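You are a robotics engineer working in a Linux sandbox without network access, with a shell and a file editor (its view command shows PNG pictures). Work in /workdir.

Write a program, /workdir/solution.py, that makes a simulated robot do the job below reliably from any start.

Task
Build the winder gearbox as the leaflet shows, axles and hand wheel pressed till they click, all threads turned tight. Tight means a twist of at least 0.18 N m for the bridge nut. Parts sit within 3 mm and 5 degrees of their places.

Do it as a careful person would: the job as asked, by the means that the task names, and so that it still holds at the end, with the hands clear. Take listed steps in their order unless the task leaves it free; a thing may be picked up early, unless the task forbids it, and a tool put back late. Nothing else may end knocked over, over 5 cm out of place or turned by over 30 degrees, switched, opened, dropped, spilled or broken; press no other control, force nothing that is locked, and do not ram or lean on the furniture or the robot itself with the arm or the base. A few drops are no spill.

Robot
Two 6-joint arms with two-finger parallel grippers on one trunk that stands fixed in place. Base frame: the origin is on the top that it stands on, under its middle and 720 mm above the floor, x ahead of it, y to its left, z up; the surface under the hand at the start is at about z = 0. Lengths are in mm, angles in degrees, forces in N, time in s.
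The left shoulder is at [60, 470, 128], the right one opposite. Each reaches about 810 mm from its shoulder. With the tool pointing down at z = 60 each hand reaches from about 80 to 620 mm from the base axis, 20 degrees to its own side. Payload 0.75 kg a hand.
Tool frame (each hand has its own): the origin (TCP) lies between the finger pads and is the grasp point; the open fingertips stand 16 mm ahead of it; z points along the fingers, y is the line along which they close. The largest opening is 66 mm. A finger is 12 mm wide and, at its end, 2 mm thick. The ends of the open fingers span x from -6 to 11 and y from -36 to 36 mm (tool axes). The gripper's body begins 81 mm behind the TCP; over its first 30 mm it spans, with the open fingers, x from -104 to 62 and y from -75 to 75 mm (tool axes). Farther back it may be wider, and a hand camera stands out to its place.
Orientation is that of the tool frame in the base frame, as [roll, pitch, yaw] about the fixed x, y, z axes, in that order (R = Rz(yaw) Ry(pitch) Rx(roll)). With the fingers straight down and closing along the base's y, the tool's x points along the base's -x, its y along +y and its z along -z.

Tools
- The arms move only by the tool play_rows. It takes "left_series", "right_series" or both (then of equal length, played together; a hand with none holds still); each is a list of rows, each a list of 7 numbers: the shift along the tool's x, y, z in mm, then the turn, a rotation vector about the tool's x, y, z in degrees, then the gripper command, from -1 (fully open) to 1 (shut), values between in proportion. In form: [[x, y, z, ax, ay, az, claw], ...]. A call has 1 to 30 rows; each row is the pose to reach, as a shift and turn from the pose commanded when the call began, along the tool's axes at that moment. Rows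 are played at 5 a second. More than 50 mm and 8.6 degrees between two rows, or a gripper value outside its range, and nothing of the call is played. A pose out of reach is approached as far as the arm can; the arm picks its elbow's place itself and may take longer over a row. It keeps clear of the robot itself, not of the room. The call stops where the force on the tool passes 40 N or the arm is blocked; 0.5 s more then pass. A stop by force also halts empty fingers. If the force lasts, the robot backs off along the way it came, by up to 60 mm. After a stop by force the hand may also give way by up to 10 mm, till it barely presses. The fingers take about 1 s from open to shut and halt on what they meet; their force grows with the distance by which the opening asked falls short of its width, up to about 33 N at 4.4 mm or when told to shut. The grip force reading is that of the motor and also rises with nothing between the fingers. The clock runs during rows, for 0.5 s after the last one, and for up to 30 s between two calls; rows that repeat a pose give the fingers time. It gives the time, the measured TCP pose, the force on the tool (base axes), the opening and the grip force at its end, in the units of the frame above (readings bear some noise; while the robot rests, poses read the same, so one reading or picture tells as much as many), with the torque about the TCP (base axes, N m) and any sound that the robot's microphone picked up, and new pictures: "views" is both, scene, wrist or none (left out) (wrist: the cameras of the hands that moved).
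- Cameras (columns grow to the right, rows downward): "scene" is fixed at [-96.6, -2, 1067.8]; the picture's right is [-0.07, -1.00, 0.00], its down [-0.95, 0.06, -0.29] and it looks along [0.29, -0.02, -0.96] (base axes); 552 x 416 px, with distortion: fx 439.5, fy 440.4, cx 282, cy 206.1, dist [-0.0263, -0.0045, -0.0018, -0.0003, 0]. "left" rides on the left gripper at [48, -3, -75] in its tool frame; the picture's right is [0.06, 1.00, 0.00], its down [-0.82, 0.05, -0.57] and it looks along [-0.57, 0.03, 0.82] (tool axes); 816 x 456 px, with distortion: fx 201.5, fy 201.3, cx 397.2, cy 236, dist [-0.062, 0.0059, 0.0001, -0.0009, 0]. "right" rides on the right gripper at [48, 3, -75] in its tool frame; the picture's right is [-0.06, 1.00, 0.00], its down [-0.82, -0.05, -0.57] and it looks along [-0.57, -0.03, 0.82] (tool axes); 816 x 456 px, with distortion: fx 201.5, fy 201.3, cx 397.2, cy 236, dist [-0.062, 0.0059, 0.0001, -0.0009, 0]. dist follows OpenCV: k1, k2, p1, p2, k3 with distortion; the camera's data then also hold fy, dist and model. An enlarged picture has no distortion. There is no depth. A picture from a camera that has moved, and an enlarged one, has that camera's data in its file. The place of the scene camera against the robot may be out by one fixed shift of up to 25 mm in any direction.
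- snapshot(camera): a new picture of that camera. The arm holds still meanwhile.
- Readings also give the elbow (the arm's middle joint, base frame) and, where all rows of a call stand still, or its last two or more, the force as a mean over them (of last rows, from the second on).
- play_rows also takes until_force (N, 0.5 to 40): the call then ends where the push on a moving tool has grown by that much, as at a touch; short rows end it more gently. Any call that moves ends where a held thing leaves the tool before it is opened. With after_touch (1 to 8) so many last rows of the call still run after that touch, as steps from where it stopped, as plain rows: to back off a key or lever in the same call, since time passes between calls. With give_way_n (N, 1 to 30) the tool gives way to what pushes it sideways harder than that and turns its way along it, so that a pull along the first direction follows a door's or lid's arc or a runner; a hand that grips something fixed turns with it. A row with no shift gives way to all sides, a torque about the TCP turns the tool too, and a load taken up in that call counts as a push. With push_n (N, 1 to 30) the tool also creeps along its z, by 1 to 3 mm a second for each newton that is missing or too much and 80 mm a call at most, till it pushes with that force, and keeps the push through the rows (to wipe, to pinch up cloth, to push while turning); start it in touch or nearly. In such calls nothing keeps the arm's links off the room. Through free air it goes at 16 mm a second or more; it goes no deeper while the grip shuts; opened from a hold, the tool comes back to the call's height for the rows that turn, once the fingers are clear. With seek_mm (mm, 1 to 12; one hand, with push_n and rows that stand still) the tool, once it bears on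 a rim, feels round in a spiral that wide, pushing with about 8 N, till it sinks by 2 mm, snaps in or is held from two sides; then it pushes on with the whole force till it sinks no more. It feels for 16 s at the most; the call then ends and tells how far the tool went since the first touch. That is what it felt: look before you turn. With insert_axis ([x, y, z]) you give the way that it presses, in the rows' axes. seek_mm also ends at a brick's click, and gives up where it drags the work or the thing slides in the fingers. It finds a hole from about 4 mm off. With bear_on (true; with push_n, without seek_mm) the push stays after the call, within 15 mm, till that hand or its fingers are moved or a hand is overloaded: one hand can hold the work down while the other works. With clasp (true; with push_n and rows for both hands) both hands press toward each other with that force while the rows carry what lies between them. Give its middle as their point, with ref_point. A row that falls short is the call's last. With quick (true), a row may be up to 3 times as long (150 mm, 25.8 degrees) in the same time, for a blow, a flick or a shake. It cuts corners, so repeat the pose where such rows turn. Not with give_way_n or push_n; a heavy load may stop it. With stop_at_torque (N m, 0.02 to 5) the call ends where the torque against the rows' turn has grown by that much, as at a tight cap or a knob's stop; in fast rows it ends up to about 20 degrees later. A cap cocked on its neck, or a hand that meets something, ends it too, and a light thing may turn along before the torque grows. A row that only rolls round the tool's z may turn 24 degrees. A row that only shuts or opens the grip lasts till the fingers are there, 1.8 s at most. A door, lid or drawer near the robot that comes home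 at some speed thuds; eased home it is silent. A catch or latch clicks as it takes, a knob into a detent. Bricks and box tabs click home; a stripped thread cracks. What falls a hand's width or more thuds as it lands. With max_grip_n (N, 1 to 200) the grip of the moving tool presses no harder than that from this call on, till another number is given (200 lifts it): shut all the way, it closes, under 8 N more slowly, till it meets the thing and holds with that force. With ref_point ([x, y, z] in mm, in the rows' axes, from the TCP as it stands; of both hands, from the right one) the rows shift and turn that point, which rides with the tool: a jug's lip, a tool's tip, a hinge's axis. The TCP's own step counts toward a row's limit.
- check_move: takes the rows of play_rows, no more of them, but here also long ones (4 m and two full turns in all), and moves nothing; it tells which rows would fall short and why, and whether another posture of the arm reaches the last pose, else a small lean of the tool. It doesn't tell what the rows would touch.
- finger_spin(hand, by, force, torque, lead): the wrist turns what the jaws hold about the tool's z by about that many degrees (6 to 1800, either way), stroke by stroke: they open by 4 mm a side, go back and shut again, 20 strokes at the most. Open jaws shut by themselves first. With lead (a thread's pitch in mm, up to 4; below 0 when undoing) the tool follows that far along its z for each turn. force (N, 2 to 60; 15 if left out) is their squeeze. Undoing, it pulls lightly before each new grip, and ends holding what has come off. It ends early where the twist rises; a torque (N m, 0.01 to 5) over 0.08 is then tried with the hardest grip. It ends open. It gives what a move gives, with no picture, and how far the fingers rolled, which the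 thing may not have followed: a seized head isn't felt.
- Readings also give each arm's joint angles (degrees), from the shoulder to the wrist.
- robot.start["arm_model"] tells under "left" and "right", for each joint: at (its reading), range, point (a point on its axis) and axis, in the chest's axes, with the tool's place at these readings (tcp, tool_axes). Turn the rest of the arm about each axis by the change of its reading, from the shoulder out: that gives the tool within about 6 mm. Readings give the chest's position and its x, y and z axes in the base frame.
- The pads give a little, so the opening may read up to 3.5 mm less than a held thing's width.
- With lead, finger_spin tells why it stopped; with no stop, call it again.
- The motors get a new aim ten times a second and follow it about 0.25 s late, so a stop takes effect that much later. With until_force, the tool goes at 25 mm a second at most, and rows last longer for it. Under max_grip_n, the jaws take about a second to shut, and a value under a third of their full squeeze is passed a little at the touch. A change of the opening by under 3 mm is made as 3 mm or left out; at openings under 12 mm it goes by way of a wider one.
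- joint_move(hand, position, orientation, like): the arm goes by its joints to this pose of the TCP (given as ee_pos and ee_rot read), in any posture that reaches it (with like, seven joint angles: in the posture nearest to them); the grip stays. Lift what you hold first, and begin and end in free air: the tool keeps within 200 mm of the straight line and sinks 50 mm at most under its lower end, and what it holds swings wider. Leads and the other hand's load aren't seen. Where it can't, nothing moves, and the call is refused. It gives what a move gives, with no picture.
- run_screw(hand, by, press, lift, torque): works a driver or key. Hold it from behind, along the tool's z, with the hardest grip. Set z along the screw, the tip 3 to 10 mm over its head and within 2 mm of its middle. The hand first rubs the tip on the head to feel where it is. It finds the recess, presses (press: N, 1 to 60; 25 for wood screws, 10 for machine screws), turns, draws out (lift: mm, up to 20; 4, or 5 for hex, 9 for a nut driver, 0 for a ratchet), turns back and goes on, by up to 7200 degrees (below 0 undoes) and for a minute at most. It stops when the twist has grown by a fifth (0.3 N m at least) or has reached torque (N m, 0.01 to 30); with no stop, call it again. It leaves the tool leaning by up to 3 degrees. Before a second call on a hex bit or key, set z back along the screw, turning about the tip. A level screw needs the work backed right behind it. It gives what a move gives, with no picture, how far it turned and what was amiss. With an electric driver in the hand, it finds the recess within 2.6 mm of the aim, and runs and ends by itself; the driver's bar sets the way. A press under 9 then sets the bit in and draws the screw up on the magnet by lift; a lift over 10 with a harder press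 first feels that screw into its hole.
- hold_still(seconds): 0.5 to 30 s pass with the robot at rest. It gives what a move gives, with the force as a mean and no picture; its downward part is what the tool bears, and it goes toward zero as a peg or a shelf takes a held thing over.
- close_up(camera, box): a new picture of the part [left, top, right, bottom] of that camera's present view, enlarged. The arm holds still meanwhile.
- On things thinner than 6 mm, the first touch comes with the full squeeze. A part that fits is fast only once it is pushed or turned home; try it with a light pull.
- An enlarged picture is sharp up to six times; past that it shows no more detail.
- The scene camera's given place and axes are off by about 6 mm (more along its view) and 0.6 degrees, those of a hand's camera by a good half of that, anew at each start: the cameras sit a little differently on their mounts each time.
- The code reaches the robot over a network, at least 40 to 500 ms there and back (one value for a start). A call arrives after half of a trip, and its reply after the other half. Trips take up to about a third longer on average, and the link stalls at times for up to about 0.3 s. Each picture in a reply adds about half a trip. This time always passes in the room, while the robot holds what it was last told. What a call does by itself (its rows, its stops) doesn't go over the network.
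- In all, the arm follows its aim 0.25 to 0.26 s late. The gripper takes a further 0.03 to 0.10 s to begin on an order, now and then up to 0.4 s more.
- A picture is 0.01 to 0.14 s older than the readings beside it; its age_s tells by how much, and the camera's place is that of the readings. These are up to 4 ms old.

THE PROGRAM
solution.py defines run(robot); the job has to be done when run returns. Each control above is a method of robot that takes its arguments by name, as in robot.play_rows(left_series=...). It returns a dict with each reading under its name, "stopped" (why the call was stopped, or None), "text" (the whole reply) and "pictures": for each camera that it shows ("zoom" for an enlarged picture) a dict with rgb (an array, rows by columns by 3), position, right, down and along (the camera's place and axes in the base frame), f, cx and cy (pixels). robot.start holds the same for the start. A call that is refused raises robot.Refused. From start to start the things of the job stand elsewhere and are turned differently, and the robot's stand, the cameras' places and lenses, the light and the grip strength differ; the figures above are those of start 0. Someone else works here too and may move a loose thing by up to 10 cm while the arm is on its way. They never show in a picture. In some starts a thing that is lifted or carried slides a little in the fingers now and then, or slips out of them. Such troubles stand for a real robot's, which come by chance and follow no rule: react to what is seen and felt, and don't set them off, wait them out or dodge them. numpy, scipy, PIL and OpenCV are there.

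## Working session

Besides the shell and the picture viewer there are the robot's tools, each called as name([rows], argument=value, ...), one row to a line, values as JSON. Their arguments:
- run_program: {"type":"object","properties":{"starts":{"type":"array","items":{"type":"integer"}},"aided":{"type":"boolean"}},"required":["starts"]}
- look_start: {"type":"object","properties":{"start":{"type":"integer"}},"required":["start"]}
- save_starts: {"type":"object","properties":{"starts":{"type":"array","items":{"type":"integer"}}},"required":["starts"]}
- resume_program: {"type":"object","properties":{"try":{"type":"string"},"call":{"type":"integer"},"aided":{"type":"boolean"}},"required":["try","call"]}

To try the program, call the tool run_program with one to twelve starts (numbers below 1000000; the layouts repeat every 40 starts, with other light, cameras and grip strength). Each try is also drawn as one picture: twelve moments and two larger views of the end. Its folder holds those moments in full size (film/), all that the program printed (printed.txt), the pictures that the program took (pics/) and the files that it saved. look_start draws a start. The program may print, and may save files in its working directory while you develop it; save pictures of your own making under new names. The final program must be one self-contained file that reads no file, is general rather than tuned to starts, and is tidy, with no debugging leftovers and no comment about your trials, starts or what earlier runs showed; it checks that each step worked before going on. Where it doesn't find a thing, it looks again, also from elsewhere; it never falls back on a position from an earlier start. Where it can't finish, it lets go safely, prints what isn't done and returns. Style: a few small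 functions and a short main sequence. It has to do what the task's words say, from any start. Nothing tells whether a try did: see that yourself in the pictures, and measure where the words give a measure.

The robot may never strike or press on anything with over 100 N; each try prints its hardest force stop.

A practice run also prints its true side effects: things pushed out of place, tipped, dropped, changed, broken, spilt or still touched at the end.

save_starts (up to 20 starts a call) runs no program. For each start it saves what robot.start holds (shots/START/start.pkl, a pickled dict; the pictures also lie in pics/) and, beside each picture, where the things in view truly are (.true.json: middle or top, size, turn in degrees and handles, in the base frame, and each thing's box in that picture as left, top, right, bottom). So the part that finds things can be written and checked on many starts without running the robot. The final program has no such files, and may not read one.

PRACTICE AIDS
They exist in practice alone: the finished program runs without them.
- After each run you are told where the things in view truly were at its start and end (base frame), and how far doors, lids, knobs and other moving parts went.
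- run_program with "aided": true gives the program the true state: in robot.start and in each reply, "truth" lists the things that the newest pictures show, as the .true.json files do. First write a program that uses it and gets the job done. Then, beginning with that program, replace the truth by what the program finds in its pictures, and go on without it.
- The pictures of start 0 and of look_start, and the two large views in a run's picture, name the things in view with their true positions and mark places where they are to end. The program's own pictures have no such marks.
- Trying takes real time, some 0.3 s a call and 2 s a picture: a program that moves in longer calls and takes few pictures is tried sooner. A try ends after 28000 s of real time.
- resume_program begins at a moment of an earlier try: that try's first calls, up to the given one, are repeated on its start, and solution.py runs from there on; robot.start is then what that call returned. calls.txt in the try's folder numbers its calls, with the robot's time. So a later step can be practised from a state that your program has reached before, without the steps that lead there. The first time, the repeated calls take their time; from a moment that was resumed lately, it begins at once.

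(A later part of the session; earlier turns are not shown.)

```bash
cd /workdir && cat src/d_arm.py
```

```text
# ---------------------------------------------------------------- one arm


class Trouble(Exception):
    """A step went wrong."""


class Arm:
    """Moves in true poses: `fault` holds the offsets of its joints and of its hand."""

    def __init__(self, robot, side, readings):
        self.robot, self.side, self.readings = robot, side, readings
        self.name = "left" if side > 0 else "right"
        self.fault, self.mount = np.zeros(12), MOUNT[side]
        self.astray, self.fingers_seen = True, False
        self.opening, self.command, self.lag = 66.0, None, np.zeros(3)
        self.clicks, self.pops, self.snapped = 0, 0, False

    def call(self, control, **arguments):
        try:
            reply = getattr(self.robot, control)(**arguments)
        except self.robot.Refused as refusal:
            raise Trouble(refusal) from None
        self.readings.update(reply)
        for sound in re.findall("snap|pop", " ".join(re.findall("^heard.*", reply["text"], re.MULTILINE))):
            self.snapped = sound == "snap"
            self.clicks += 1 if self.snapped else -1
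            self.pops += not self.snapped
        return reply

    def reading(self, key):
        return self.readings[f"{self.name}_{key}"]

    @property
    def q(self):
        turn = Rotation.from_euler("xyz", self.reading("ee_rot"), degrees=True).as_rotvec(degrees=True)
        return joints_for(pose(self.reading("ee_pos"), turn), self.side)

    @property
    def T(self):
        return self.tool(self.q, self.fault)

    @property
    def width(self):
        return self.reading("gripper_width")

    @property
    def repose(self):
        """The aims under which the arm stays where it is and pushes on nothing."""
        return self.q + sag(self.q)

    def tool(self, q, fault):
        return tool_at(q + fault[:6], self.side) @ twist(fault[6:])

    def levers(self, point):
        return levers(self.q + self.fault[:6], self.side, point)

    def leads(self, point, force):
        return leads(self.q + self.fault[:6], self.side, point, force)

    def aim(self, T):
        q = joints_for(T @ inv(twist(self.fault[6:])), self.side) - self.fault[:6]
        return q + sag(q)

    def jump(self, q):
        """Goes to these joint aims by the robot's own planner, which also makes the command known."""
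        T = tool_at(q, self.side)
        self.call("joint_move", hand=self.name, position=T[:3, 3].tolist(), like=self.reading("joint angles"),
                  orientation=Rotation.from_matrix(T[:3, :3]).as_euler("xyz", degrees=True).tolist())
        self.command, self.astray = q, False

    def play(self, keys, **options):
        """Plays joint aims, one a row, with more rows between those that lie too far apart."""
        aims = []
        for a, b in zip([self.command, *keys], keys):
            step = untwist(inv(tool_at(a, self.side)) @ tool_at(b, self.side))
            rows = max(norm(step[:3]) / 45, norm(step[3:]) / 8) if any(a[:5] != b[:5]) else 0
            aims += list(np.linspace(a, b, int(rows) + 2)[1:])
        for first in range(0, len(aims), 30):
            origin, batch = inv(tool_at(self.command, self.side)), aims[first:first + 30]
            rows = [[*untwist(origin @ tool_at(q, self.side)).tolist(), 1 - self.opening / 33] for q in batch]
            reply = self.call("play_rows", **{self.name + "_series": rows}, views="none", **options)
            self.command = batch[-1]
            if reply["stopped"] or "out of reach" in reply["text"]:
                self.command, self.astray = self.q + (0 if reply["stopped"] else sag(self.q)), True
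                raise Trouble(reply["stopped"] or f"the {self.name} arm does not reach")

    def travel(self, T, rest=2):
        """Goes through free air, swinging round the shoulder, the wrist the way its joints allow."""
        if self.astray:
            self.jump(self.repose)
        start, end, axis = self.command, self.aim(T), SHOULDER * [1, self.side, 0]
        a, b = (tool_at(q, self.side)[:3, 3] - axis for q in (start, end))
        ends = np.array([(np.radians(heading(p)), norm(p[:2]), p[2]) for p in (a, b)])
        turn = abs(end - start)
        count = int(max(norm(np.diff(ends, axis=0) * (ends[:, 1].max(), 1, 1)) / 35, turn.max() / 5,
                        turn[[0, 3, 5]].sum() / 7)) + 1
        aims = []
        for share in np.arange(1, count + 1) / count:
            angle, radius, z = ends[0] + (ends[1] - ends[0]) * share
            step = tool_at(start + (end - start) * share, self.side)
            step[:3, 3] = axis + (min(radius * np.cos(angle), max(a[0], b[0], 220)), radius * np.sin(angle), z)
            aims.append(joints_for(step, self.side))
        self.play(aims + [end] * rest)

    def glide(self, T, step=10, rest=2, **options):
        """Goes in a straight line from where the tool is, leading each joint by its friction."""
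        origin = self.T
        way = untwist(inv(origin) @ T)
        count = int(max(norm(way[:3]) / step, norm(way[3:]) / 5)) + 1
        aims = np.array([self.aim(origin @ twist(way * i / count)) for i in range(count + 1)])
        aims = list(aims[1:] + FRICTION * np.clip((aims[1:] - aims[0]) / 0.15, -1, 1))
        self.play(aims + aims[-1:] * rest, **options)

    def lower(self, T, step=5, rest=1):
        """Glides down through free air and learns how far the fingertips trail."""
        self.glide(pose(-self.lag) @ T, step, rest)
        off = carry(self.T, TIP) - carry(T, TIP)
        self.lag = np.clip(self.lag + off * (0.5, 0.5, 0.7), (-2, -2, -5), (2, 2, 5))

    def centre(self, point, target, within, way=None):
        """Aims a point of the tool at the target by the wrist alone; returns how far it then has to go along `way`.

        The joints stick and slip, so the fewer of them move, the truer is the way: by default that of the shoulder."""
        aims = np.where(WRIST, self.command, self.repose)
        for _ in range(8):
            place = carry(self.T, point)
            levers = self.levers(place)
            rest, *turns = np.linalg.solve(np.c_[levers[1] if way is None else way, levers[3], levers[4]], target - place)
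            off = np.abs(turns) * norm(levers[3:5], axis=1)
            P('  centre', off * np.sign(turns))
            if norm(off) < within:
                break
            aims = aims + np.r_[0, 0, 0, (turns + 0.1 * np.sign(turns)) * (off > within / 2), 0]
            self.play([aims] * 2)
        return rest

    def dip(self, point, target, depth):
        """Lowers a point of the tool so far past the target by the shoulder alone."""
        turn = self.centre(point, target, 0.6) + depth / norm(self.levers(target)[1])
        leads = np.sign(turn) * np.r_[0, np.linspace(0.4, FRICTION[1] + abs(turn), 7)]
        self.play([self.repose + lead * SHOULDER_ALONE for lead in leads])

    def rise(self, z, rest=0):
        """Lifts the fingertips straight up to this height."""
        self.glide(pose(UP * max(15, z - carry(self.T, TIP)[2])) @ self.T, 15, rest)

    def click(self, point, most):
        """Bears down ever harder till it snaps; returns False if nothing was there to bear on.

        The shoulder does the work; the other joints are led by just what they yield, so that they drag nothing aside."""
        force, base, floor = 0, self.repose, carry(self.T, TIP)[2] - 8
        shoulder = max(self.command[1], base[1] + FRICTION[1])
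        while not self.snapped and force < most and self.reading("ft_force")[2] < 33:
            if carry(self.T, TIP)[2] < floor:
                return False
            shoulder += 0.35
            per_newton = self.leads(point, -UP)
            force = max(0, (shoulder - FRICTION[1] - self.repose[1]) / per_newton[1])
            q0 = self.q
            self.play([np.where(SHOULDER_ALONE, shoulder, base + force * per_newton)] * 3)
            P('  bear', force, self.q - q0, self.reading('ft_force'), self.reading('moment'), carry(self.T, TIP) - point)
        P('click', self.snapped, force, self.reading('ft_force'), carry(self.T, TIP) - point)
        return True

    def ease(self, point):
        """Takes the load off all joints at once and lifts, so that the fingertips have no time to drag."""
        aims = self.repose + self.leads(point, 10 * UP)
        self.play([aims, aims - 2 * SHOULDER_ALONE])

    def push(self, force, point):
        """Bears down on a point harder by this force."""
        lead = self.leads(point, -force * UP)
        self.play([self.command + lead * share for share in (0.5, 1, 1, 1)])

    def roll(self, angle, step, **options):
        """Turns the last joint alone to this angle; returns whether no torque stopped it."""
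        angles = np.linspace(self.command[5], angle, int(abs(angle - self.command[5]) / step) + 2)[1:]
        try:
            self.play([np.r_[self.command[:5], a] for a in angles], **options)
        except Trouble as stop:
            if "torque" not in str(stop):
                raise
            return False
        return True

    def grip(self, opening, **options):
        rows = 2 + int(abs(self.width - opening) / 12)
        self.opening = opening
        self.play([self.command] * rows, **options)

    def look(self, points=None):
        """An enlarged picture that takes in these points, or all that lies below the hand."""
        T, size = self.T @ self.mount, np.array([816, 456])
        uv = np.array([(198, 5), (596, 223)])
        if points is not None:
            p = carry(inv(T), points)
            xy = np.clip(p[:, :2] / np.maximum(p[:, 2:], 1), -2, 2)
            uv = xy * (1 + BARREL * np.minimum((xy ** 2).sum(1, keepdims=True), 3)) * FOCAL + CENTRE
        half = size / 2 * np.clip(((np.ptp(uv, axis=0) + 10) / size).max(), 1 / 6, 0.8)
        middle = np.clip((uv.min(0) + uv.max(0)) / 2, half, size - half)
        box = [int(round(edge)) for edge in (*(middle - half), *(middle + half))]
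        picture = self.call("close_up", camera=self.name, box=box)["pictures"]["zoom"]
        return View(picture, T, Thing("fingers", self.T, shape=Fingers(self.width)))

    def find_fingers(self):
        """Learns how the camera sits on its mount from where it sees the fingers."""
        edges = moved(self.T, Fingers(self.width).edges(None))
        view = self.look(carry(self.T, TIP + [(x, y, 0) for x in (-25, 25) for y in (-60, 60)]))
        moves = np.array([move + UP * z for move in grid(9, 1) for z in np.arange(-15, 16, 1.5)]) @ self.T[:3, :3].T
        best = pose(moves[match(view, edges, moves, 0.7).argmax()])
        found, share = fit(view, best @ self.T @ pose(TIP), moved(best, edges), np.repeat([5, 0.2], 3), (1.5, 1, 0.7))
        if share > 0.6:
            self.mount, self.fingers_seen = pose(TIP) @ inv(found) @ self.T @ self.mount, True


FOCAL, CENTRE, BARREL = 201.5, (397.2, 236), -0.062
```

```bash
cd /workdir && sed -n 1,420p src/h_job.py
```

```text
# ---------------------------------------------------------------- the bench

Step = namedtuple("Step", "name x z entry")  # a seat on the bed, and the height at which the part meets its pin
LEAFLET = [*(Step("axle", i * PITCH, AXLE_FOOT, BED_TOP) for i in range(-2, 3)),
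           Step("short spacer", 0, 16, 70), Step("medium spacer", PITCH, 16, 70), Step("long spacer", 2 * PITCH, 16, 70),
           Step("input gear", -2 * PITCH, 16, 70), Step("double gear", -PITCH, 16, 70), Step("double gear", 0, 25, 70),
           Step("double gear", PITCH, 34, 70), Step("output gear", 2 * PITCH, 43, 70),
           Step("pillar", -STUD_X, 16, 78), Step("pillar", STUD_X, 16, 78), Step("bridge", 0, 64, 78),
           Step("nut", -STUD_X, 70, 78), Step("nut", STUD_X, 70, 78), Step("hand wheel", -2 * PITCH, 75, 83)]


class Bench:
    """The two arms and all that is known to stand on the table."""

    def __init__(self, robot):
        readings = dict(robot.start)
        self.arms = [Arm(robot, side, readings) for side in (1, -1)]
        self.bed, self.rack = Thing("bed", NOWHERE), Thing("rack", NOWHERE)
        self.backdrop, self.rests, self.tours, self.calibrated = 340, [], 0, False
        self.last, self.loose, self.slack_nuts, self.meshed = LEAFLET[0], 0, 0, True
        self.things = [self.bed, self.rack, *(Thing("stud", shift(x, 0, BED_TOP), self.bed) for x in (-STUD_X, STUD_X)),
                       *(Thing("axle", shift(38 * i, 0, AXLE_FOOT), self.rack) for i in range(-2, 3)),
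                       *(Thing(step.name, NOWHERE) for step in LEAFLET if step.name != "axle")]

    def others(self, part):
        return [thing for thing in self.things if thing is not part]

    def family(self, part):
        """The part and what rides on it, but for what may turn its teeth any way."""
        return [part] + [thing for thing in self.things if thing.base is part and not thing.shape.toothed]

    def is_free(self, place):
        return all(thing.gap(place + UP) > 5 for thing in self.things)

    def held(self, arm):
        return next((thing for thing in self.things if thing.base is arm), None)

    def open_steps(self):
        """What is left to do, in order; the farthest axle hole comes first, so that the nearer ones can pass axles on."""
        steps = [step for step in LEAFLET if all(thing.step != step for thing in self.things)]
        axles = sorted((step for step in steps if step.name == "axle"),
                       key=lambda step: -norm(carry(self.bed.T, (step.x, 0, 0)) - SHOULDER))
        return axles + steps[len(axles):]

    @property
    def pops(self):
        return sum(arm.pops for arm in self.arms)

    def unclicked(self):
        fits = [thing for thing in self.things if thing.step and thing.name in ("axle", "hand wheel")]
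        return fits if sum(arm.clicks for arm in self.arms) + self.loose < len(fits) else []

    def make_way(self, arm):
        """Parks the other arm; a stop of either arm shifts the commands of both, so both are sent afresh."""
        for other in self.arms:
            parking = downward((250, 470 * other.side, 230), 180)
            if other is not arm and norm((other.T - parking)[:3, 3]) > 40:
                other.travel(parking, rest=0)
                for each in self.arms:
                    each.astray = True

    def tour(self):
        """Pictures of the whole table top, taken from other places each time."""
        aside = (0, 0, 30, -25)[self.tours % 4]
        self.tours += 1
        for arm in [arm for arm in self.arms if not self.held(arm)]:
            self.make_way(arm)
            arm.opening = 66
            for x, y in ((320, 120), (125, 100), (135, 260), (320, 300), (300, 500)):
                arm.travel(downward((x, (y + aside) * arm.side, 270), 180 + aside), rest=4)
                yield arm.look()


# ---------------------------------------------------------------- handling


def holds(arm, part):
    return abs(arm.width + 1.5 - GRIPS[part.name].width) < 2.7


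def approach(move, part, height):
    """The hand's pose with the fingertips so high above the part's foot."""
    yaw = move.pick_yaw
    if part.name == "bridge":
        yaw += wrap(2 * (heading(part.T[:3, 0]) - yaw)) / 2
    return hand_at(part.place + UP * height, yaw, move.lean) @ shift(TIP[0] * (part.name == "nut"), 0, 0)


def hover(bench, move, part):
    bench.make_way(move.arm)
    move.arm.opening = GRIPS[part.name].width + 12
    move.arm.travel(approach(move, part, CLEAR + 5 - part.place[2]), rest=4)


def pick(bench, move, part):
    arm, grip = move.arm, GRIPS[part.name]
    hover(bench, move, part)
    for reach, height, step in ((12, part.shape.height + 8, 20), (3, grip.height, 8)):
        if not locate(bench, arm, part, reach):
            raise Trouble(f"the {part.name} is not where it was")
        arm.lower(approach(move, part, height), step, rest=4 if reach > 3 else 2)
    arm.grip(0)
    held = inv(arm.T) @ part.T
    P('gripped', arm.width, carry(inv(held), TIP))
    if not holds(arm, part):
        raise Trouble(f"the fingers missed the {part.name}")
    held[1, 3] -= carry(held, UP * grip.height)[1]
    part.origin, part.base, part.at, part.step = part.T, arm, held, None
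    part.place_yaw, part.lean = move.place_yaw, move.lean
    arm.glide(pose(UP * 20) @ arm.T, rest=0)
    arm.glide(pose(UP * max(0, CLEAR - part.place[2])) @ arm.T, step=30, rest=0)


def let_go(arm, part, base, T):
    arm.glide(arm.T, rest=0)
    arm.grip(arm.width + 12, max_grip_n=200)
    part.base = base
    part.T = T
    arm.rise(CLEAR + 15, rest=3)


def clear_hands(bench):
    """Lifts both hands out of the work and notes what they have lost."""
    for arm in bench.arms:
        part = bench.held(arm)
        if part and not holds(arm, part):
            part.lose()
        if not bench.held(arm):
            arm.grip(min(66, arm.width + 12), max_grip_n=200)
        if carry(arm.T, TIP)[2] < CLEAR + 60:
            arm.rise(CLEAR + 60)


def turned_to_place(part, place):
    """The pose that the held part gets at this place when the hand turns as planned."""
    return pose(place, (0, 0, heading((downward(place, part.place_yaw, part.lean) @ part.at)[:3, 0])))


def set_down(bench, part, T):
    """Stands the held part on the table."""
    arm = part.base
    arm.travel(pose(UP * CLEAR) @ T @ inv(part.at), rest=0)
    arm.glide(pose(UP * 18) @ T @ inv(part.at), step=25, rest=4)
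    see_held(arm.look(part.cage(8)), part)
    arm.lower(pose(UP * 5) @ T @ inv(part.at))
    arm.glide(pose(-UP - arm.lag) @ T @ inv(part.at), step=3)
    let_go(arm, part, None, T)


FEELERS = (0, 0), (0, 0), (1.3, 0), (-1.3, 0), (0, 1.3), (0, -1.3), (2.5, 0), (-2.5, 0), (3.7, 0), (-3.7, 0)


class Fitting:
    """A held part on its way to its seat on the bed."""

    def __init__(self, bench, part, step):
        self.bench, self.arm, self.part, self.step = bench, part.base, part, step
        self.arm.snapped = False

    @property
    def seat(self):
        """The part's pose on the bed: turned as the hand was planned to stand, and so that its teeth mesh."""
        bed, place = self.bench.bed.T, (self.step.x, 0, self.step.z)
        yaw = heading((inv(bed) @ turned_to_place(self.part, carry(bed, place)))[:3, 0]) * (self.part.name != "bridge")
        for gear in self.bench.things if "gear" in self.part.name else ():
            if gear.step and gear.shape.toothed and abs(gear.step.x + PITCH - self.step.x) < 1:
                yaw -= wrap(24 * yaw + 12 * heading(gear.at[:3, 0]) + 180) / 24
        return pose(place, (0, 0, yaw))

    @property
    def height(self):
        return carry(inv(self.bench.bed.T), self.part.place)[2]

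    @property
    def clicked(self):
        return self.part.name == "axle" and self.arm.snapped

    @property
    def entered(self):
        return self.clicked or self.height < self.step.entry - (1.2 if self.part.name == "nut" else 3.5)

    def hand(self, z, turn=0):
        return self.bench.bed.T @ shift(0, 0, z - self.step.z) @ self.seat @ spin(2, turn) @ inv(self.part.at)

    def come_over(self):
        self.bench.make_way(self.arm)
        self.arm.travel(self.hand(max(CLEAR, self.step.entry + 34)), rest=0)

    def line_up(self, above):
        """Holds the part over its seat and looks at both in one picture."""
        arm, part, bed = self.arm, self.part, self.bench.bed
        arm.glide(self.hand(self.step.entry + above), step=12, rest=4)
        if part.name == "input gear":
            arm.grip(0, max_grip_n=3)
        if not holds(arm, part):
            raise Trouble(f"the {part.name} has slipped")
        view = arm.look(np.vstack([part.cage(6), carry(bed.T, grid(42, 84) + (self.step.x, 0, BED_TOP))]))
        see_held(view, part)
        see_bed(self.bench, view)

    def touch(self, aside):
        """Lowers the part onto its pin or hole, so far off the middle."""
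        point, entry = self.part.at[:3, 3], self.step.entry
        self.arm.lower(self.hand(entry + 5) @ shift(*aside, 0), rest=2)
        self.arm.dip(point, carry(self.hand(entry) @ shift(*aside, 0), point), 7)

    def gauge(self):
        """The part rests at the entry's height, which tells how far off it sits along the camera's line of sight."""
        sight = self.part.place - carry(self.arm.T, self.arm.mount[:3, 3])
        tip('gauge', self)
        self.part.T = pose(sight * (self.step.entry - self.height) / sight[2]) @ self.part.T
        self.arm.glide(self.hand(self.step.entry + 14), rest=0)

    def coax(self):
        """Works a part that has caught on the bevel further in."""
        arm = self.arm
        for force in (0, 0, 12, 0) if self.part.name != "input gear" else (0,):
            if self.entered:
                break
            if force:
                arm.glide(arm.T, rest=0)
                arm.push(force, self.part.place)
            else:
                arm.glide(pose(-UP * (3 + max(0, arm.lag[2]))) @ arm.T, step=2)
            tip('coax', self)

    def enter(self):
        """Starts the part on its pin or in its hole, feeling round if it does not go at once."""
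        part = self.part
        for aside in FEELERS:
            self.line_up(30 if part.name == "axle" else 18)
            if part.name == "nut":
                self.touch((0, 4.5))
                self.gauge()
            self.touch(aside)
            tip('enter', self)
            self.coax()
            if part.name == "input gear":
                see_held(self.arm.look(part.cage(12)), part)
            if self.entered:
                return
            if self.height > self.step.entry + 2:
                self.gauge()
        raise Trouble(f"the {part.name} does not go on")

    def drop(self):
        """Lets the part fall the last bit onto its pin, which a push aside would spring out of the bed."""
        arm, entry = self.arm, self.step.entry
        self.line_up(18)
        self.line_up(7)
        for _ in range(8):
            if not 2 < self.height - entry < 5:
                arm.glide(pose(UP * np.clip(entry + 3.5 - self.height, -2, 2)) @ arm.T, step=1)
            point = self.part.at[:3, 3]
            arm.centre(point, carry(self.hand(self.height), point), 0.35)
            tip('drop', self)
            if self.height - entry < 6 and norm(carry(inv(self.bench.bed.T @ self.seat), self.part.place)[:2]) < 0.4:
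                break
        arm.grip(arm.width + 5)

    def sink(self):
        """Lowers the part to its seat; a gear that lands on its neighbour's teeth is lifted and turned a little."""
        for turn, depth in ((0, 1), (5, 1), (-5, 1), (0, 5), (7.5, 5)):
            if turn and self.part.shape.toothed:
                self.arm.glide(self.hand(self.height + 3, turn), step=2, rest=1)
            self.arm.glide(self.hand(self.step.z - depth, turn * self.part.shape.toothed), step=8)
            tip('down' if (turn, depth) == (0, 1) else int(turn), self)
            if self.clicked or self.height < self.step.z + 4:
                return
        raise Trouble(f"the {self.part.name} does not go down")

    def release(self):
        let_go(self.arm, self.part, self.bench.bed, self.bench.bed.T @ self.seat)


THREAD = 2170  # degrees that a nut turns from the top of its stud down to the bridge
TIGHT = 0.27  # N m, with a margin for the reading's noise


def wrench(arm, drag):
    """Leans on the turn degree by degree; returns whether the twist outgrew the wrist's own drag by enough."""
    for _ in range(15):
        arm.roll(arm.command[5] + 1, 2)
        if arm.reading("moment")[2] > drag + TIGHT:
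            return True
    return False


def tighten(arm, nut):
    """Runs the held nut down its stud, stroke by stroke; returns whether it came tight."""
    start, turned, drag = arm.T, 0, [0.15]
    lowering = max(0, carry(inv(nut.T), carry(start, TIP))[2] - 5)
    arm.play([np.r_[arm.aim(pose(-2 * UP) @ start)[:5], arm.command[5]]])
    for _ in range(12):
        begun = arm.q[5]
        try:
            if arm.roll(150, 10.1 if turned < THREAD - 320 else 2.5, stop_at_torque=0.15):
                drag.append(arm.reading("moment")[2])
            elif turned + arm.q[5] - begun > THREAD - 600 and wrench(arm, np.median(drag)):
                P('tight', turned + arm.q[5] - begun, arm.reading('moment')[2], np.array(drag), carry(inv(start), arm.T[:3, 3]))
                return True
        except Trouble as trouble:
            print("Taking the nut afresh:", trouble)
        turned += arm.q[5] - begun
        P('turned', turned, carry(inv(start), arm.T[:3, 3]), arm.reading('ft_force'), arm.reading('moment')[2])
        grasp = pose(-UP * (lowering + min(turned, THREAD) / 360)) @ start
        arm.grip(38)
        if arm.astray:
            arm.rise(CLEAR + 15)
            arm.travel(pose(UP * 20) @ grasp)
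            arm.lower(grasp)
        arm.play([np.r_[arm.aim(pose(-2 * UP) @ grasp)[:5], arm.command[5]]])
        arm.roll(-150, 22)
        arm.grip(0)
        if not holds(arm, nut):
            break
    return False


def press(bench, part):
    """Presses on a part's top with the shut fingertips; returns whether it is home and has stayed so.

    The hand wheel is met with one edge, right on its middle, or the gear under it would pry its axle loose."""
    wheel = part.name == "hand wheel"
    lean, point = (3, TIP + (4, 0, 0)) if wheel else (0, TIP)

    def top(above=0):
        return carry(part.T, UP * (part.shape.height + above))

    def hand(above, aside=0):
        return downward(top(above) + aside, yaw, lean) @ pose(-point)

    _, yaw, arm = min(((*stance(bench, arm, top(), Grip(0, 0), lean, ALL_ROUND, part), arm) for arm in bench.arms), key=first)
    P('press', part.name, part.at[0, 3], arm.name, yaw)
    bench.make_way(arm)
    arm.opening, arm.snapped, pops = 0, False, arm.pops
    arm.travel(hand(35), rest=4)
    view = arm.look(carry(bench.bed.T, grid(42, 84) + (part.at[0, 3], 0, 40)))
    see_bed(bench, view)
    leaning = np.zeros(3) if wheel else see_top(bench, view, part)[1]
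    P('leaning', leaning)
    arm.lower(hand(20, leaning))
    arm.lower(hand(5, leaning), rest=2)
    arm.dip(point, top(1.5) + leaning, 0)
    if norm(leaning) > 2 and arm.click(top(), 3) and not arm.snapped:
        arm.centre(point, top(1), 1)
    met = arm.click(top(), 36 if wheel else 26)
    P('pushed', (carry(arm.T, point) - top()) @ arm.T[:3, :3])
    arm.ease(top())
    arm.rise(CLEAR + 15)
    return met and (wheel or arm.pops == pops)


class Pinch:
    """Presses the axle under the input gear home: one hand lifts the gear by its wheel, the other pinches the axle."""

    def __init__(self, bench, axle):
        self.bench, self.axle, self.wheel = bench, axle, next(thing for thing in bench.things if thing.name == "hand wheel")
        _, self.arm, self.yaw, self.lift = team_up(bench, axle, self.wheel)
        self.outward, self.meshed = spin(2, self.yaw)[:3, 0], True

    def go(self, back, above=0, step=4):
        """Brings the fingertips so far short of the axle; returns how high the gear is."""
        self.arm.glide(pose(UP * above) @ beside(self.axle.place, self.yaw, back), step, rest=3)
        height = see_from_side(self.bench, self.arm)
        if back < STANDBY:
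            self.arm.centre(TIP, carry(beside(self.axle.place, self.yaw, back), TIP), 1.2, self.outward)
        return height

    def lift_gear(self):
        """Holds the gear up; one that sat on its neighbour's teeth is also turned a little."""
        arm, wheel, seat, perch = self.lift.arm, self.wheel, self.wheel.at, 0 if self.meshed else 8
        arm.opening, wheel.at = 54, pose(UP * perch) @ seat
        arm.travel(approach(self.lift, wheel, 60), rest=4)
        for reach, height, step in ((8, 23, 10), (3, 6, 5)):
            locate(self.bench, arm, wheel, reach)
            arm.lower(approach(self.lift, wheel, height), step, rest=3)
        arm.grip(0, max_grip_n=3)
        arm.glide(wheel.T @ pose(UP * (GEAR_LIFT - perch), UP * 1.5 * perch) @ inv(wheel.T) @ arm.T, step=3)
        arm.play([arm.repose])
        wheel.at = seat

    def reach_in(self):
        """Pinches the axle under the lifted gear; returns whether it has it."""
        if not all(self.go(back) > 25 for back in (20, 9, 0)):
            return False
        self.arm.snapped = False
        self.arm.grip(0)
        return holds(self.arm, self.axle)

    def bear_down(self):
        """Feels for the hole, in case the axle came up with the gear, and pushes; returns whether it was borne."""
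        arm = self.arm
        base, floor = arm.repose, carry(arm.T, TIP)[2] - 5
        q0, tip0 = arm.q, carry(arm.T, TIP)
        for down, aside in (*product([3], (0, 3, -3, 0)), *product(range(6, 28, 3), [0])):
            if arm.snapped or carry(arm.T, TIP)[2] < floor:
                break
            arm.play([base + arm.leads(carry(arm.T, TIP), aside * self.outward - down * UP)] * 3)
            P('RES', down, aside, (arm.q - q0), (carry(arm.T, TIP) - tip0) @ spin(2, self.yaw)[:3, :3], arm.reading('ft_force'), arm.width)
        arm.play([arm.repose] * 2)
        return carry(arm.T, TIP)[2] > floor

    def let_go(self):
        self.lift.arm.grip(54, max_grip_n=200)
        self.arm.grip(13)
        self.meshed = self.go(STANDBY) < 5

    def run(self):
        bench, home = self.bench, False
        bench.make_way(self.arm)
        self.arm.opening = 13
        self.arm.travel(pose(UP * 100) @ beside(self.axle.place, self.yaw, STANDBY), rest=0)
        self.go(STANDBY, 40, 15)
        self.meshed = self.go(STANDBY, 5, 10) < 5
        for _ in range(8):
            pops = bench.pops
            try:
```

```bash
cd /workdir && sed -n 420,560p src/h_job.py; cat src/dev.py src/x_exp.py; cat tmp/full.sh tmp/mk.sh
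```

```text
            try:
                self.lift_gear()
                if not home and self.reach_in():
                    self.lift.arm.grip(54, max_grip_n=200)
                    home = self.bear_down()
            finally:
                self.let_go()
            home = not bench.unclicked() or home and bench.pops == pops
            P('RES round', home, self.meshed)
            if home and self.meshed:
                break
        bench.meshed = self.meshed
        clear_hands(bench)


# ---------------------------------------------------------------- the job


def fetch(bench, step):
    """Takes up a part for this step; what is out of one hand's reach is passed on by way of a stop."""
    for straight in (False, True):
        goal = bench.bed.T @ shift(step.x, 0, step.z)
        parts = [t for t in bench.things if t.name == step.name and not t.step and t.place[2] > NOWHERE[2, 3] / 2]
        if not parts:
            raise Trouble(f"the {step.name} is not to be seen")
        part = min(parts, key=lambda part: best_move(bench, part, part.T, goal, LEANS).cost)
        move = next_move(bench, part, goal, straight)
        P('move', part.name, part.place, move.cost, move.arm.name, move[2:5], move.goal is goal)
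        pick(bench, move, part)
        if move.goal is goal:
            return part
        if part.name == "axle":
            fitting = Fitting(bench, part, LEAFLET[round(carry(inv(bench.bed.T), move.goal[:3, 3])[0] / PITCH) + 2])
            fitting.come_over()
            fitting.enter()
            fitting.release()
            part.step = fitting.step if fitting.clicked else None
        else:
            set_down(bench, part, turned_to_place(part, move.goal[:3, 3]))
    raise Trouble(f"the {step.name} is out of reach")


def install(bench, step):
    part = next(filter(None, map(bench.held, bench.arms)), None) or fetch(bench, step)
    arm, fitting = part.base, Fitting(bench, part, step)
    checkpoint(bench, 'held')
    try:
        fitting.come_over()
        if part.name == "hand wheel":
            fitting.drop()
        else:
            fitting.enter()
        if part.name not in ("input gear", "nut", "hand wheel") and not fitting.clicked:
            fitting.sink()
        if part.name == "axle":
            arm.click(part.place, 19)
    except Trouble as trouble:
        P('SLIP?', trouble, arm.width)
        fell_on = not holds(arm, part) and norm((part.place - carry(bench.bed.T, (step.x, 0, 0)))[:2]) < 10
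        if not (fell_on or fitting.clicked):
            raise
    try:
        if part.name == "nut":
            bench.slack_nuts += 1
            bench.slack_nuts -= tighten(arm, part)
    finally:
        part.step, bench.last = step, step
        bench.loose *= step != LEAFLET[-1]
        fitting.release()
    see_seated(bench, arm, part)


def click_home(bench):
    """Presses what may have come loose, nearest to the last work first, till every fit has clicked and stayed so.

    The axle under the input gear has to wait for the hand wheel, by which that gear can be lifted."""
    covered = LEAFLET[8] not in bench.open_steps()
    for part in sorted(bench.unclicked(), key=lambda part: (abs(part.step.x - bench.last.x), part.name == "axle")):
        if not (covered and part.step == LEAFLET[0]):
            any(not bench.unclicked() or press(bench, part) for _ in range(4))
        elif bench.unclicked() and not bench.open_steps():
            Pinch(bench, part).run()
    if bench.unclicked():
        P('TROUBLE loose')
        bench.loose += 1


def build(bench):
    while bench.unclicked() or bench.open_steps():
        checkpoint(bench, 'click' if bench.unclicked() else bench.open_steps()[0])
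        if bench.unclicked() and not any(map(bench.held, bench.arms)):
            click_home(bench)
        else:
            install(bench, bench.open_steps()[0])


def work(bench):
    """Builds; after a setback it looks the table over and goes on."""
    for _ in range(LIMIT):
        try:
            if not bench.calibrated:
                calibrate(bench)
            survey(bench)
            build(bench)
            return
        except Trouble as trouble:
            print("Setback:", trouble)
            P('TROUBLE', trouble)
            clear_hands(bench)


def withdraw(bench):
    """Puts back what is still held and parks both hands."""
    clear_hands(bench)
    for part in filter(None, map(bench.held, bench.arms)):
        set_down(bench, part, part.origin)
    bench.make_way(None)


def main(bench):
    for stage in (work, withdraw):
        try:
            stage(bench)
        except Trouble as trouble:
            print("Stopped:", trouble)
    undone = [f"fitting the {step.name}" for step in bench.open_steps()]
    if bench.loose or bench.unclicked():
        undone.append("clicking every axle and the hand wheel home")
    if not bench.meshed:
        undone.append("meshing the input gear")
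    if bench.slack_nuts:
        undone.append("turning both nuts tight")
    print("Not done: " + ", ".join(undone) if undone else "The gearbox is built.")
    P('DONE' if not undone else 'TROUBLE undone %s' % undone[:2])


import pickle, os, time, traceback
np.set_printoptions(suppress=True, linewidth=200, precision=2)
LOG = []; OUT = []; BASE = [0]
class Rec:
    def __init__(s, robot): s.r = robot; s.start = robot.start; s.Refused = robot.Refused; s.last = robot.start; LOG.append(('start', {}, robot.start))
    def __getattr__(s, n):
        def f(**k):
            try: r = getattr(s.r, n)(**k)
            except Exception as e: P('REFUSED', n, str(e)[:200]); raise
            LOG.append((n, k, r))
            if 'left_ee_pos' in r: s.last = r
            if r.get('stopped'): P('STOP', r['stopped'][:200])
            for l in r['text'].split('\n'):
                if l.startswith('heard'): P(l)
            return r
        return f
def N(): return len(LOG) - 1 + BASE[0]
def P(*a): OUT.append('[%d] ' % N() + ' '.join(('%.2f' % x if isinstance(x, (float, np.floating)) else str(x)) for x in a))
VIEWS = []
def save():
    for n, k, r in LOG: r.pop('pictures', None) if n != 'start' else None
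    pickle.dump(LOG, open('log.pkl', 'wb')); open('out.txt', 'w').write('\n'.join(OUT) + '\n'); pickle.dump(VIEWS, open('views.pkl', 'wb'))
def mark(v, pts, name, im=None, col=(0, 0, 255)):
    if im is None: im = (255 * ((v.rgb[..., ::-1] - 8) / 255) ** 0.7).astype(np.uint8).copy()
    for u in v.pixels(pts[:, :3]): cv2.circle(im, (int(u[0] * 8), int(u[1] * 8)), 7, col, -1, cv2.LINE_AA, 3)
    cv2.imwrite('m%03d_%s.jpg' % (N(), name), im); return im
def say(A, tag):
    r = A.robot.last; extra = [l for l in r['text'].split('\n') if not l.startswith(('left_', 'right_', 'chest', 'time', 'left joints', 'right joints', 'stops so', 'stopped'))]
    P(tag, 't', r['time'], 'at', A.T[:3, 3], 'F', A.reading('ft_force'), 'M', A.reading('moment'), 'w', A.width, '|', (r['stopped'] or '')[:110], extra or '')
def tip(tag, f):
    P(tag, untwist(inv(f.bench.bed.T @ f.seat) @ f.part.T)[:5], 'F', f.arm.reading('ft_force'), 'w', f.arm.width)
def dump(bench):
    idx = lambda b: None if b is None else ('arm', b.side) if isinstance(b, Arm) else bench.things.index(b)
    return dict(arms=[{n: np.copy(getattr(a, n)) if n in ('fault', 'mount') else getattr(a, n) for n in a.__dict__ if n not in ('robot', 'readings')} for a in bench.arms],
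                things=[(t.name, t.at.copy(), idx(t.base), {k: v for k, v in ((k, tuple(v) if isinstance(v, tuple) else v) for k, v in t.__dict__.items()) if k not in ('name', 'at', 'base', 'shape')}) for t in bench.things],
                other={k: tuple(v) if isinstance(v, tuple) else [t.at for t in v] if k == 'rests' else v for k, v in bench.__dict__.items() if k not in ('arms', 'bed', 'rack', 'things')})
def checkpoint(bench, tag=''):
    pickle.dump(dump(bench), open('s%03d.pkl' % N(), 'wb')); P('=====', tag, 't', bench.arms[0].readings['time']); open('out.txt', 'w').write('\n'.join(OUT) + '\n')
def restore(bench, st):
    arms = bench.arms
    for a, d in zip(arms, st['arms']):
        if 'snaps' in d: d['clicks'] = d.pop('snaps') - d.get('pops', 0)
        a.__dict__.update(d)
    things = [Thing(n, at) for n, at, *_ in st['things']]
    for t, (_, _, b, extra) in zip(things, st['things']):
        t.base = None if b is None else things[b] if isinstance(b, int) else arms[b[1] < 0]; t.__dict__.update(extra); t.step = t.step and Step(*t.step)
    bench.bed, bench.rack = things[:2]; bench.things = things; bench.__dict__.update(st['other']); bench.rests = [Thing('rest', T) for T in bench.rests]; bench.last = Step(*st['other'].get('last', LEAFLET[0])); return bench
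BENCH = [None]
def begin(robot, run=None, call=0):
    rb = Rec(robot); BASE[0] = call; bench = BENCH[0] = Bench(rb)
    if run: restore(bench, pickle.load(open(f'/workdir/runs/{run}/s{call:03d}.pkl', 'rb')))
    return rb, bench.arms, bench
_fit, _look = fit, Arm.look
def fit(view, T, edges, *a):
    F, share = _fit(view, T, edges, *a); import sys; who = sys._getframe(1).f_code.co_name
    if who != 'fitted': P('  fit', who, len(edges), share, untwist(inv(T) @ F)[[0, 1, 2, 5]])
    if len(edges) and who != 'fitted': mark(view, moved(F @ inv(T), edges), who)
    return F, share
def look(self, points=None):
    v = _look(self, points); import sys
    VIEWS.append(dict(n=N(), who=sys._getframe(1).f_code.co_name, side=self.side, T=v.T, tool=self.T, q=self.q, width=self.width, f=v.f, centre=v.centre, state=dump(BENCH[0]) if BENCH[0] else None, truth=LOG[-1][2].get('truth'))); return v
Arm.look = look
def guarded(f):
    def run(robot):
        try: f(robot)
        except Exception: P(traceback.format_exc()[-900:])
        finally:
            if BENCH[0]: checkpoint(BENCH[0], 'end')
            save()
    return run
GL=[]; _glide=Arm.glide
def glide(self, T, step=10, rest=2, **o):
    q0=self.q; c0=self.command; goal=self.aim(T)
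    try: _glide(self, T, step, rest, **o)
    finally: GL.append(dict(n=N(), side=self.side, q0=q0, c0=c0, goal=goal, c=self.command, q=self.q, step=step, rest=rest, F=self.reading('ft_force'))); pickle.dump(GL, open('gl.pkl','wb'))
Arm.glide=glide
LIMIT = 7
def snap(bench, arm, part, m=25, tag='done'):
    v = arm.look(part.cage(m)); mark(v, v.outline([part], bench.things), tag); return v
def truths(*names):
    for t in LOG[-1][2].get('truth') or []:
        if any(n in t['name'] for n in names): P('   truth', t['name'], t['centre'], t['size'], 'yaw', t['yaw'], 'tilt', t['tilt'], t.get('foot_top_z'))
cd /workdir; sh tmp/mk.sh <<'EOF'
@guarded
def run(robot):
    rb, arms, bench = begin(robot)
    main(bench)
EOF
cd /workdir; cat src/[a-w]_*.py src/dev.py src/x_exp.py - > solution.py
```

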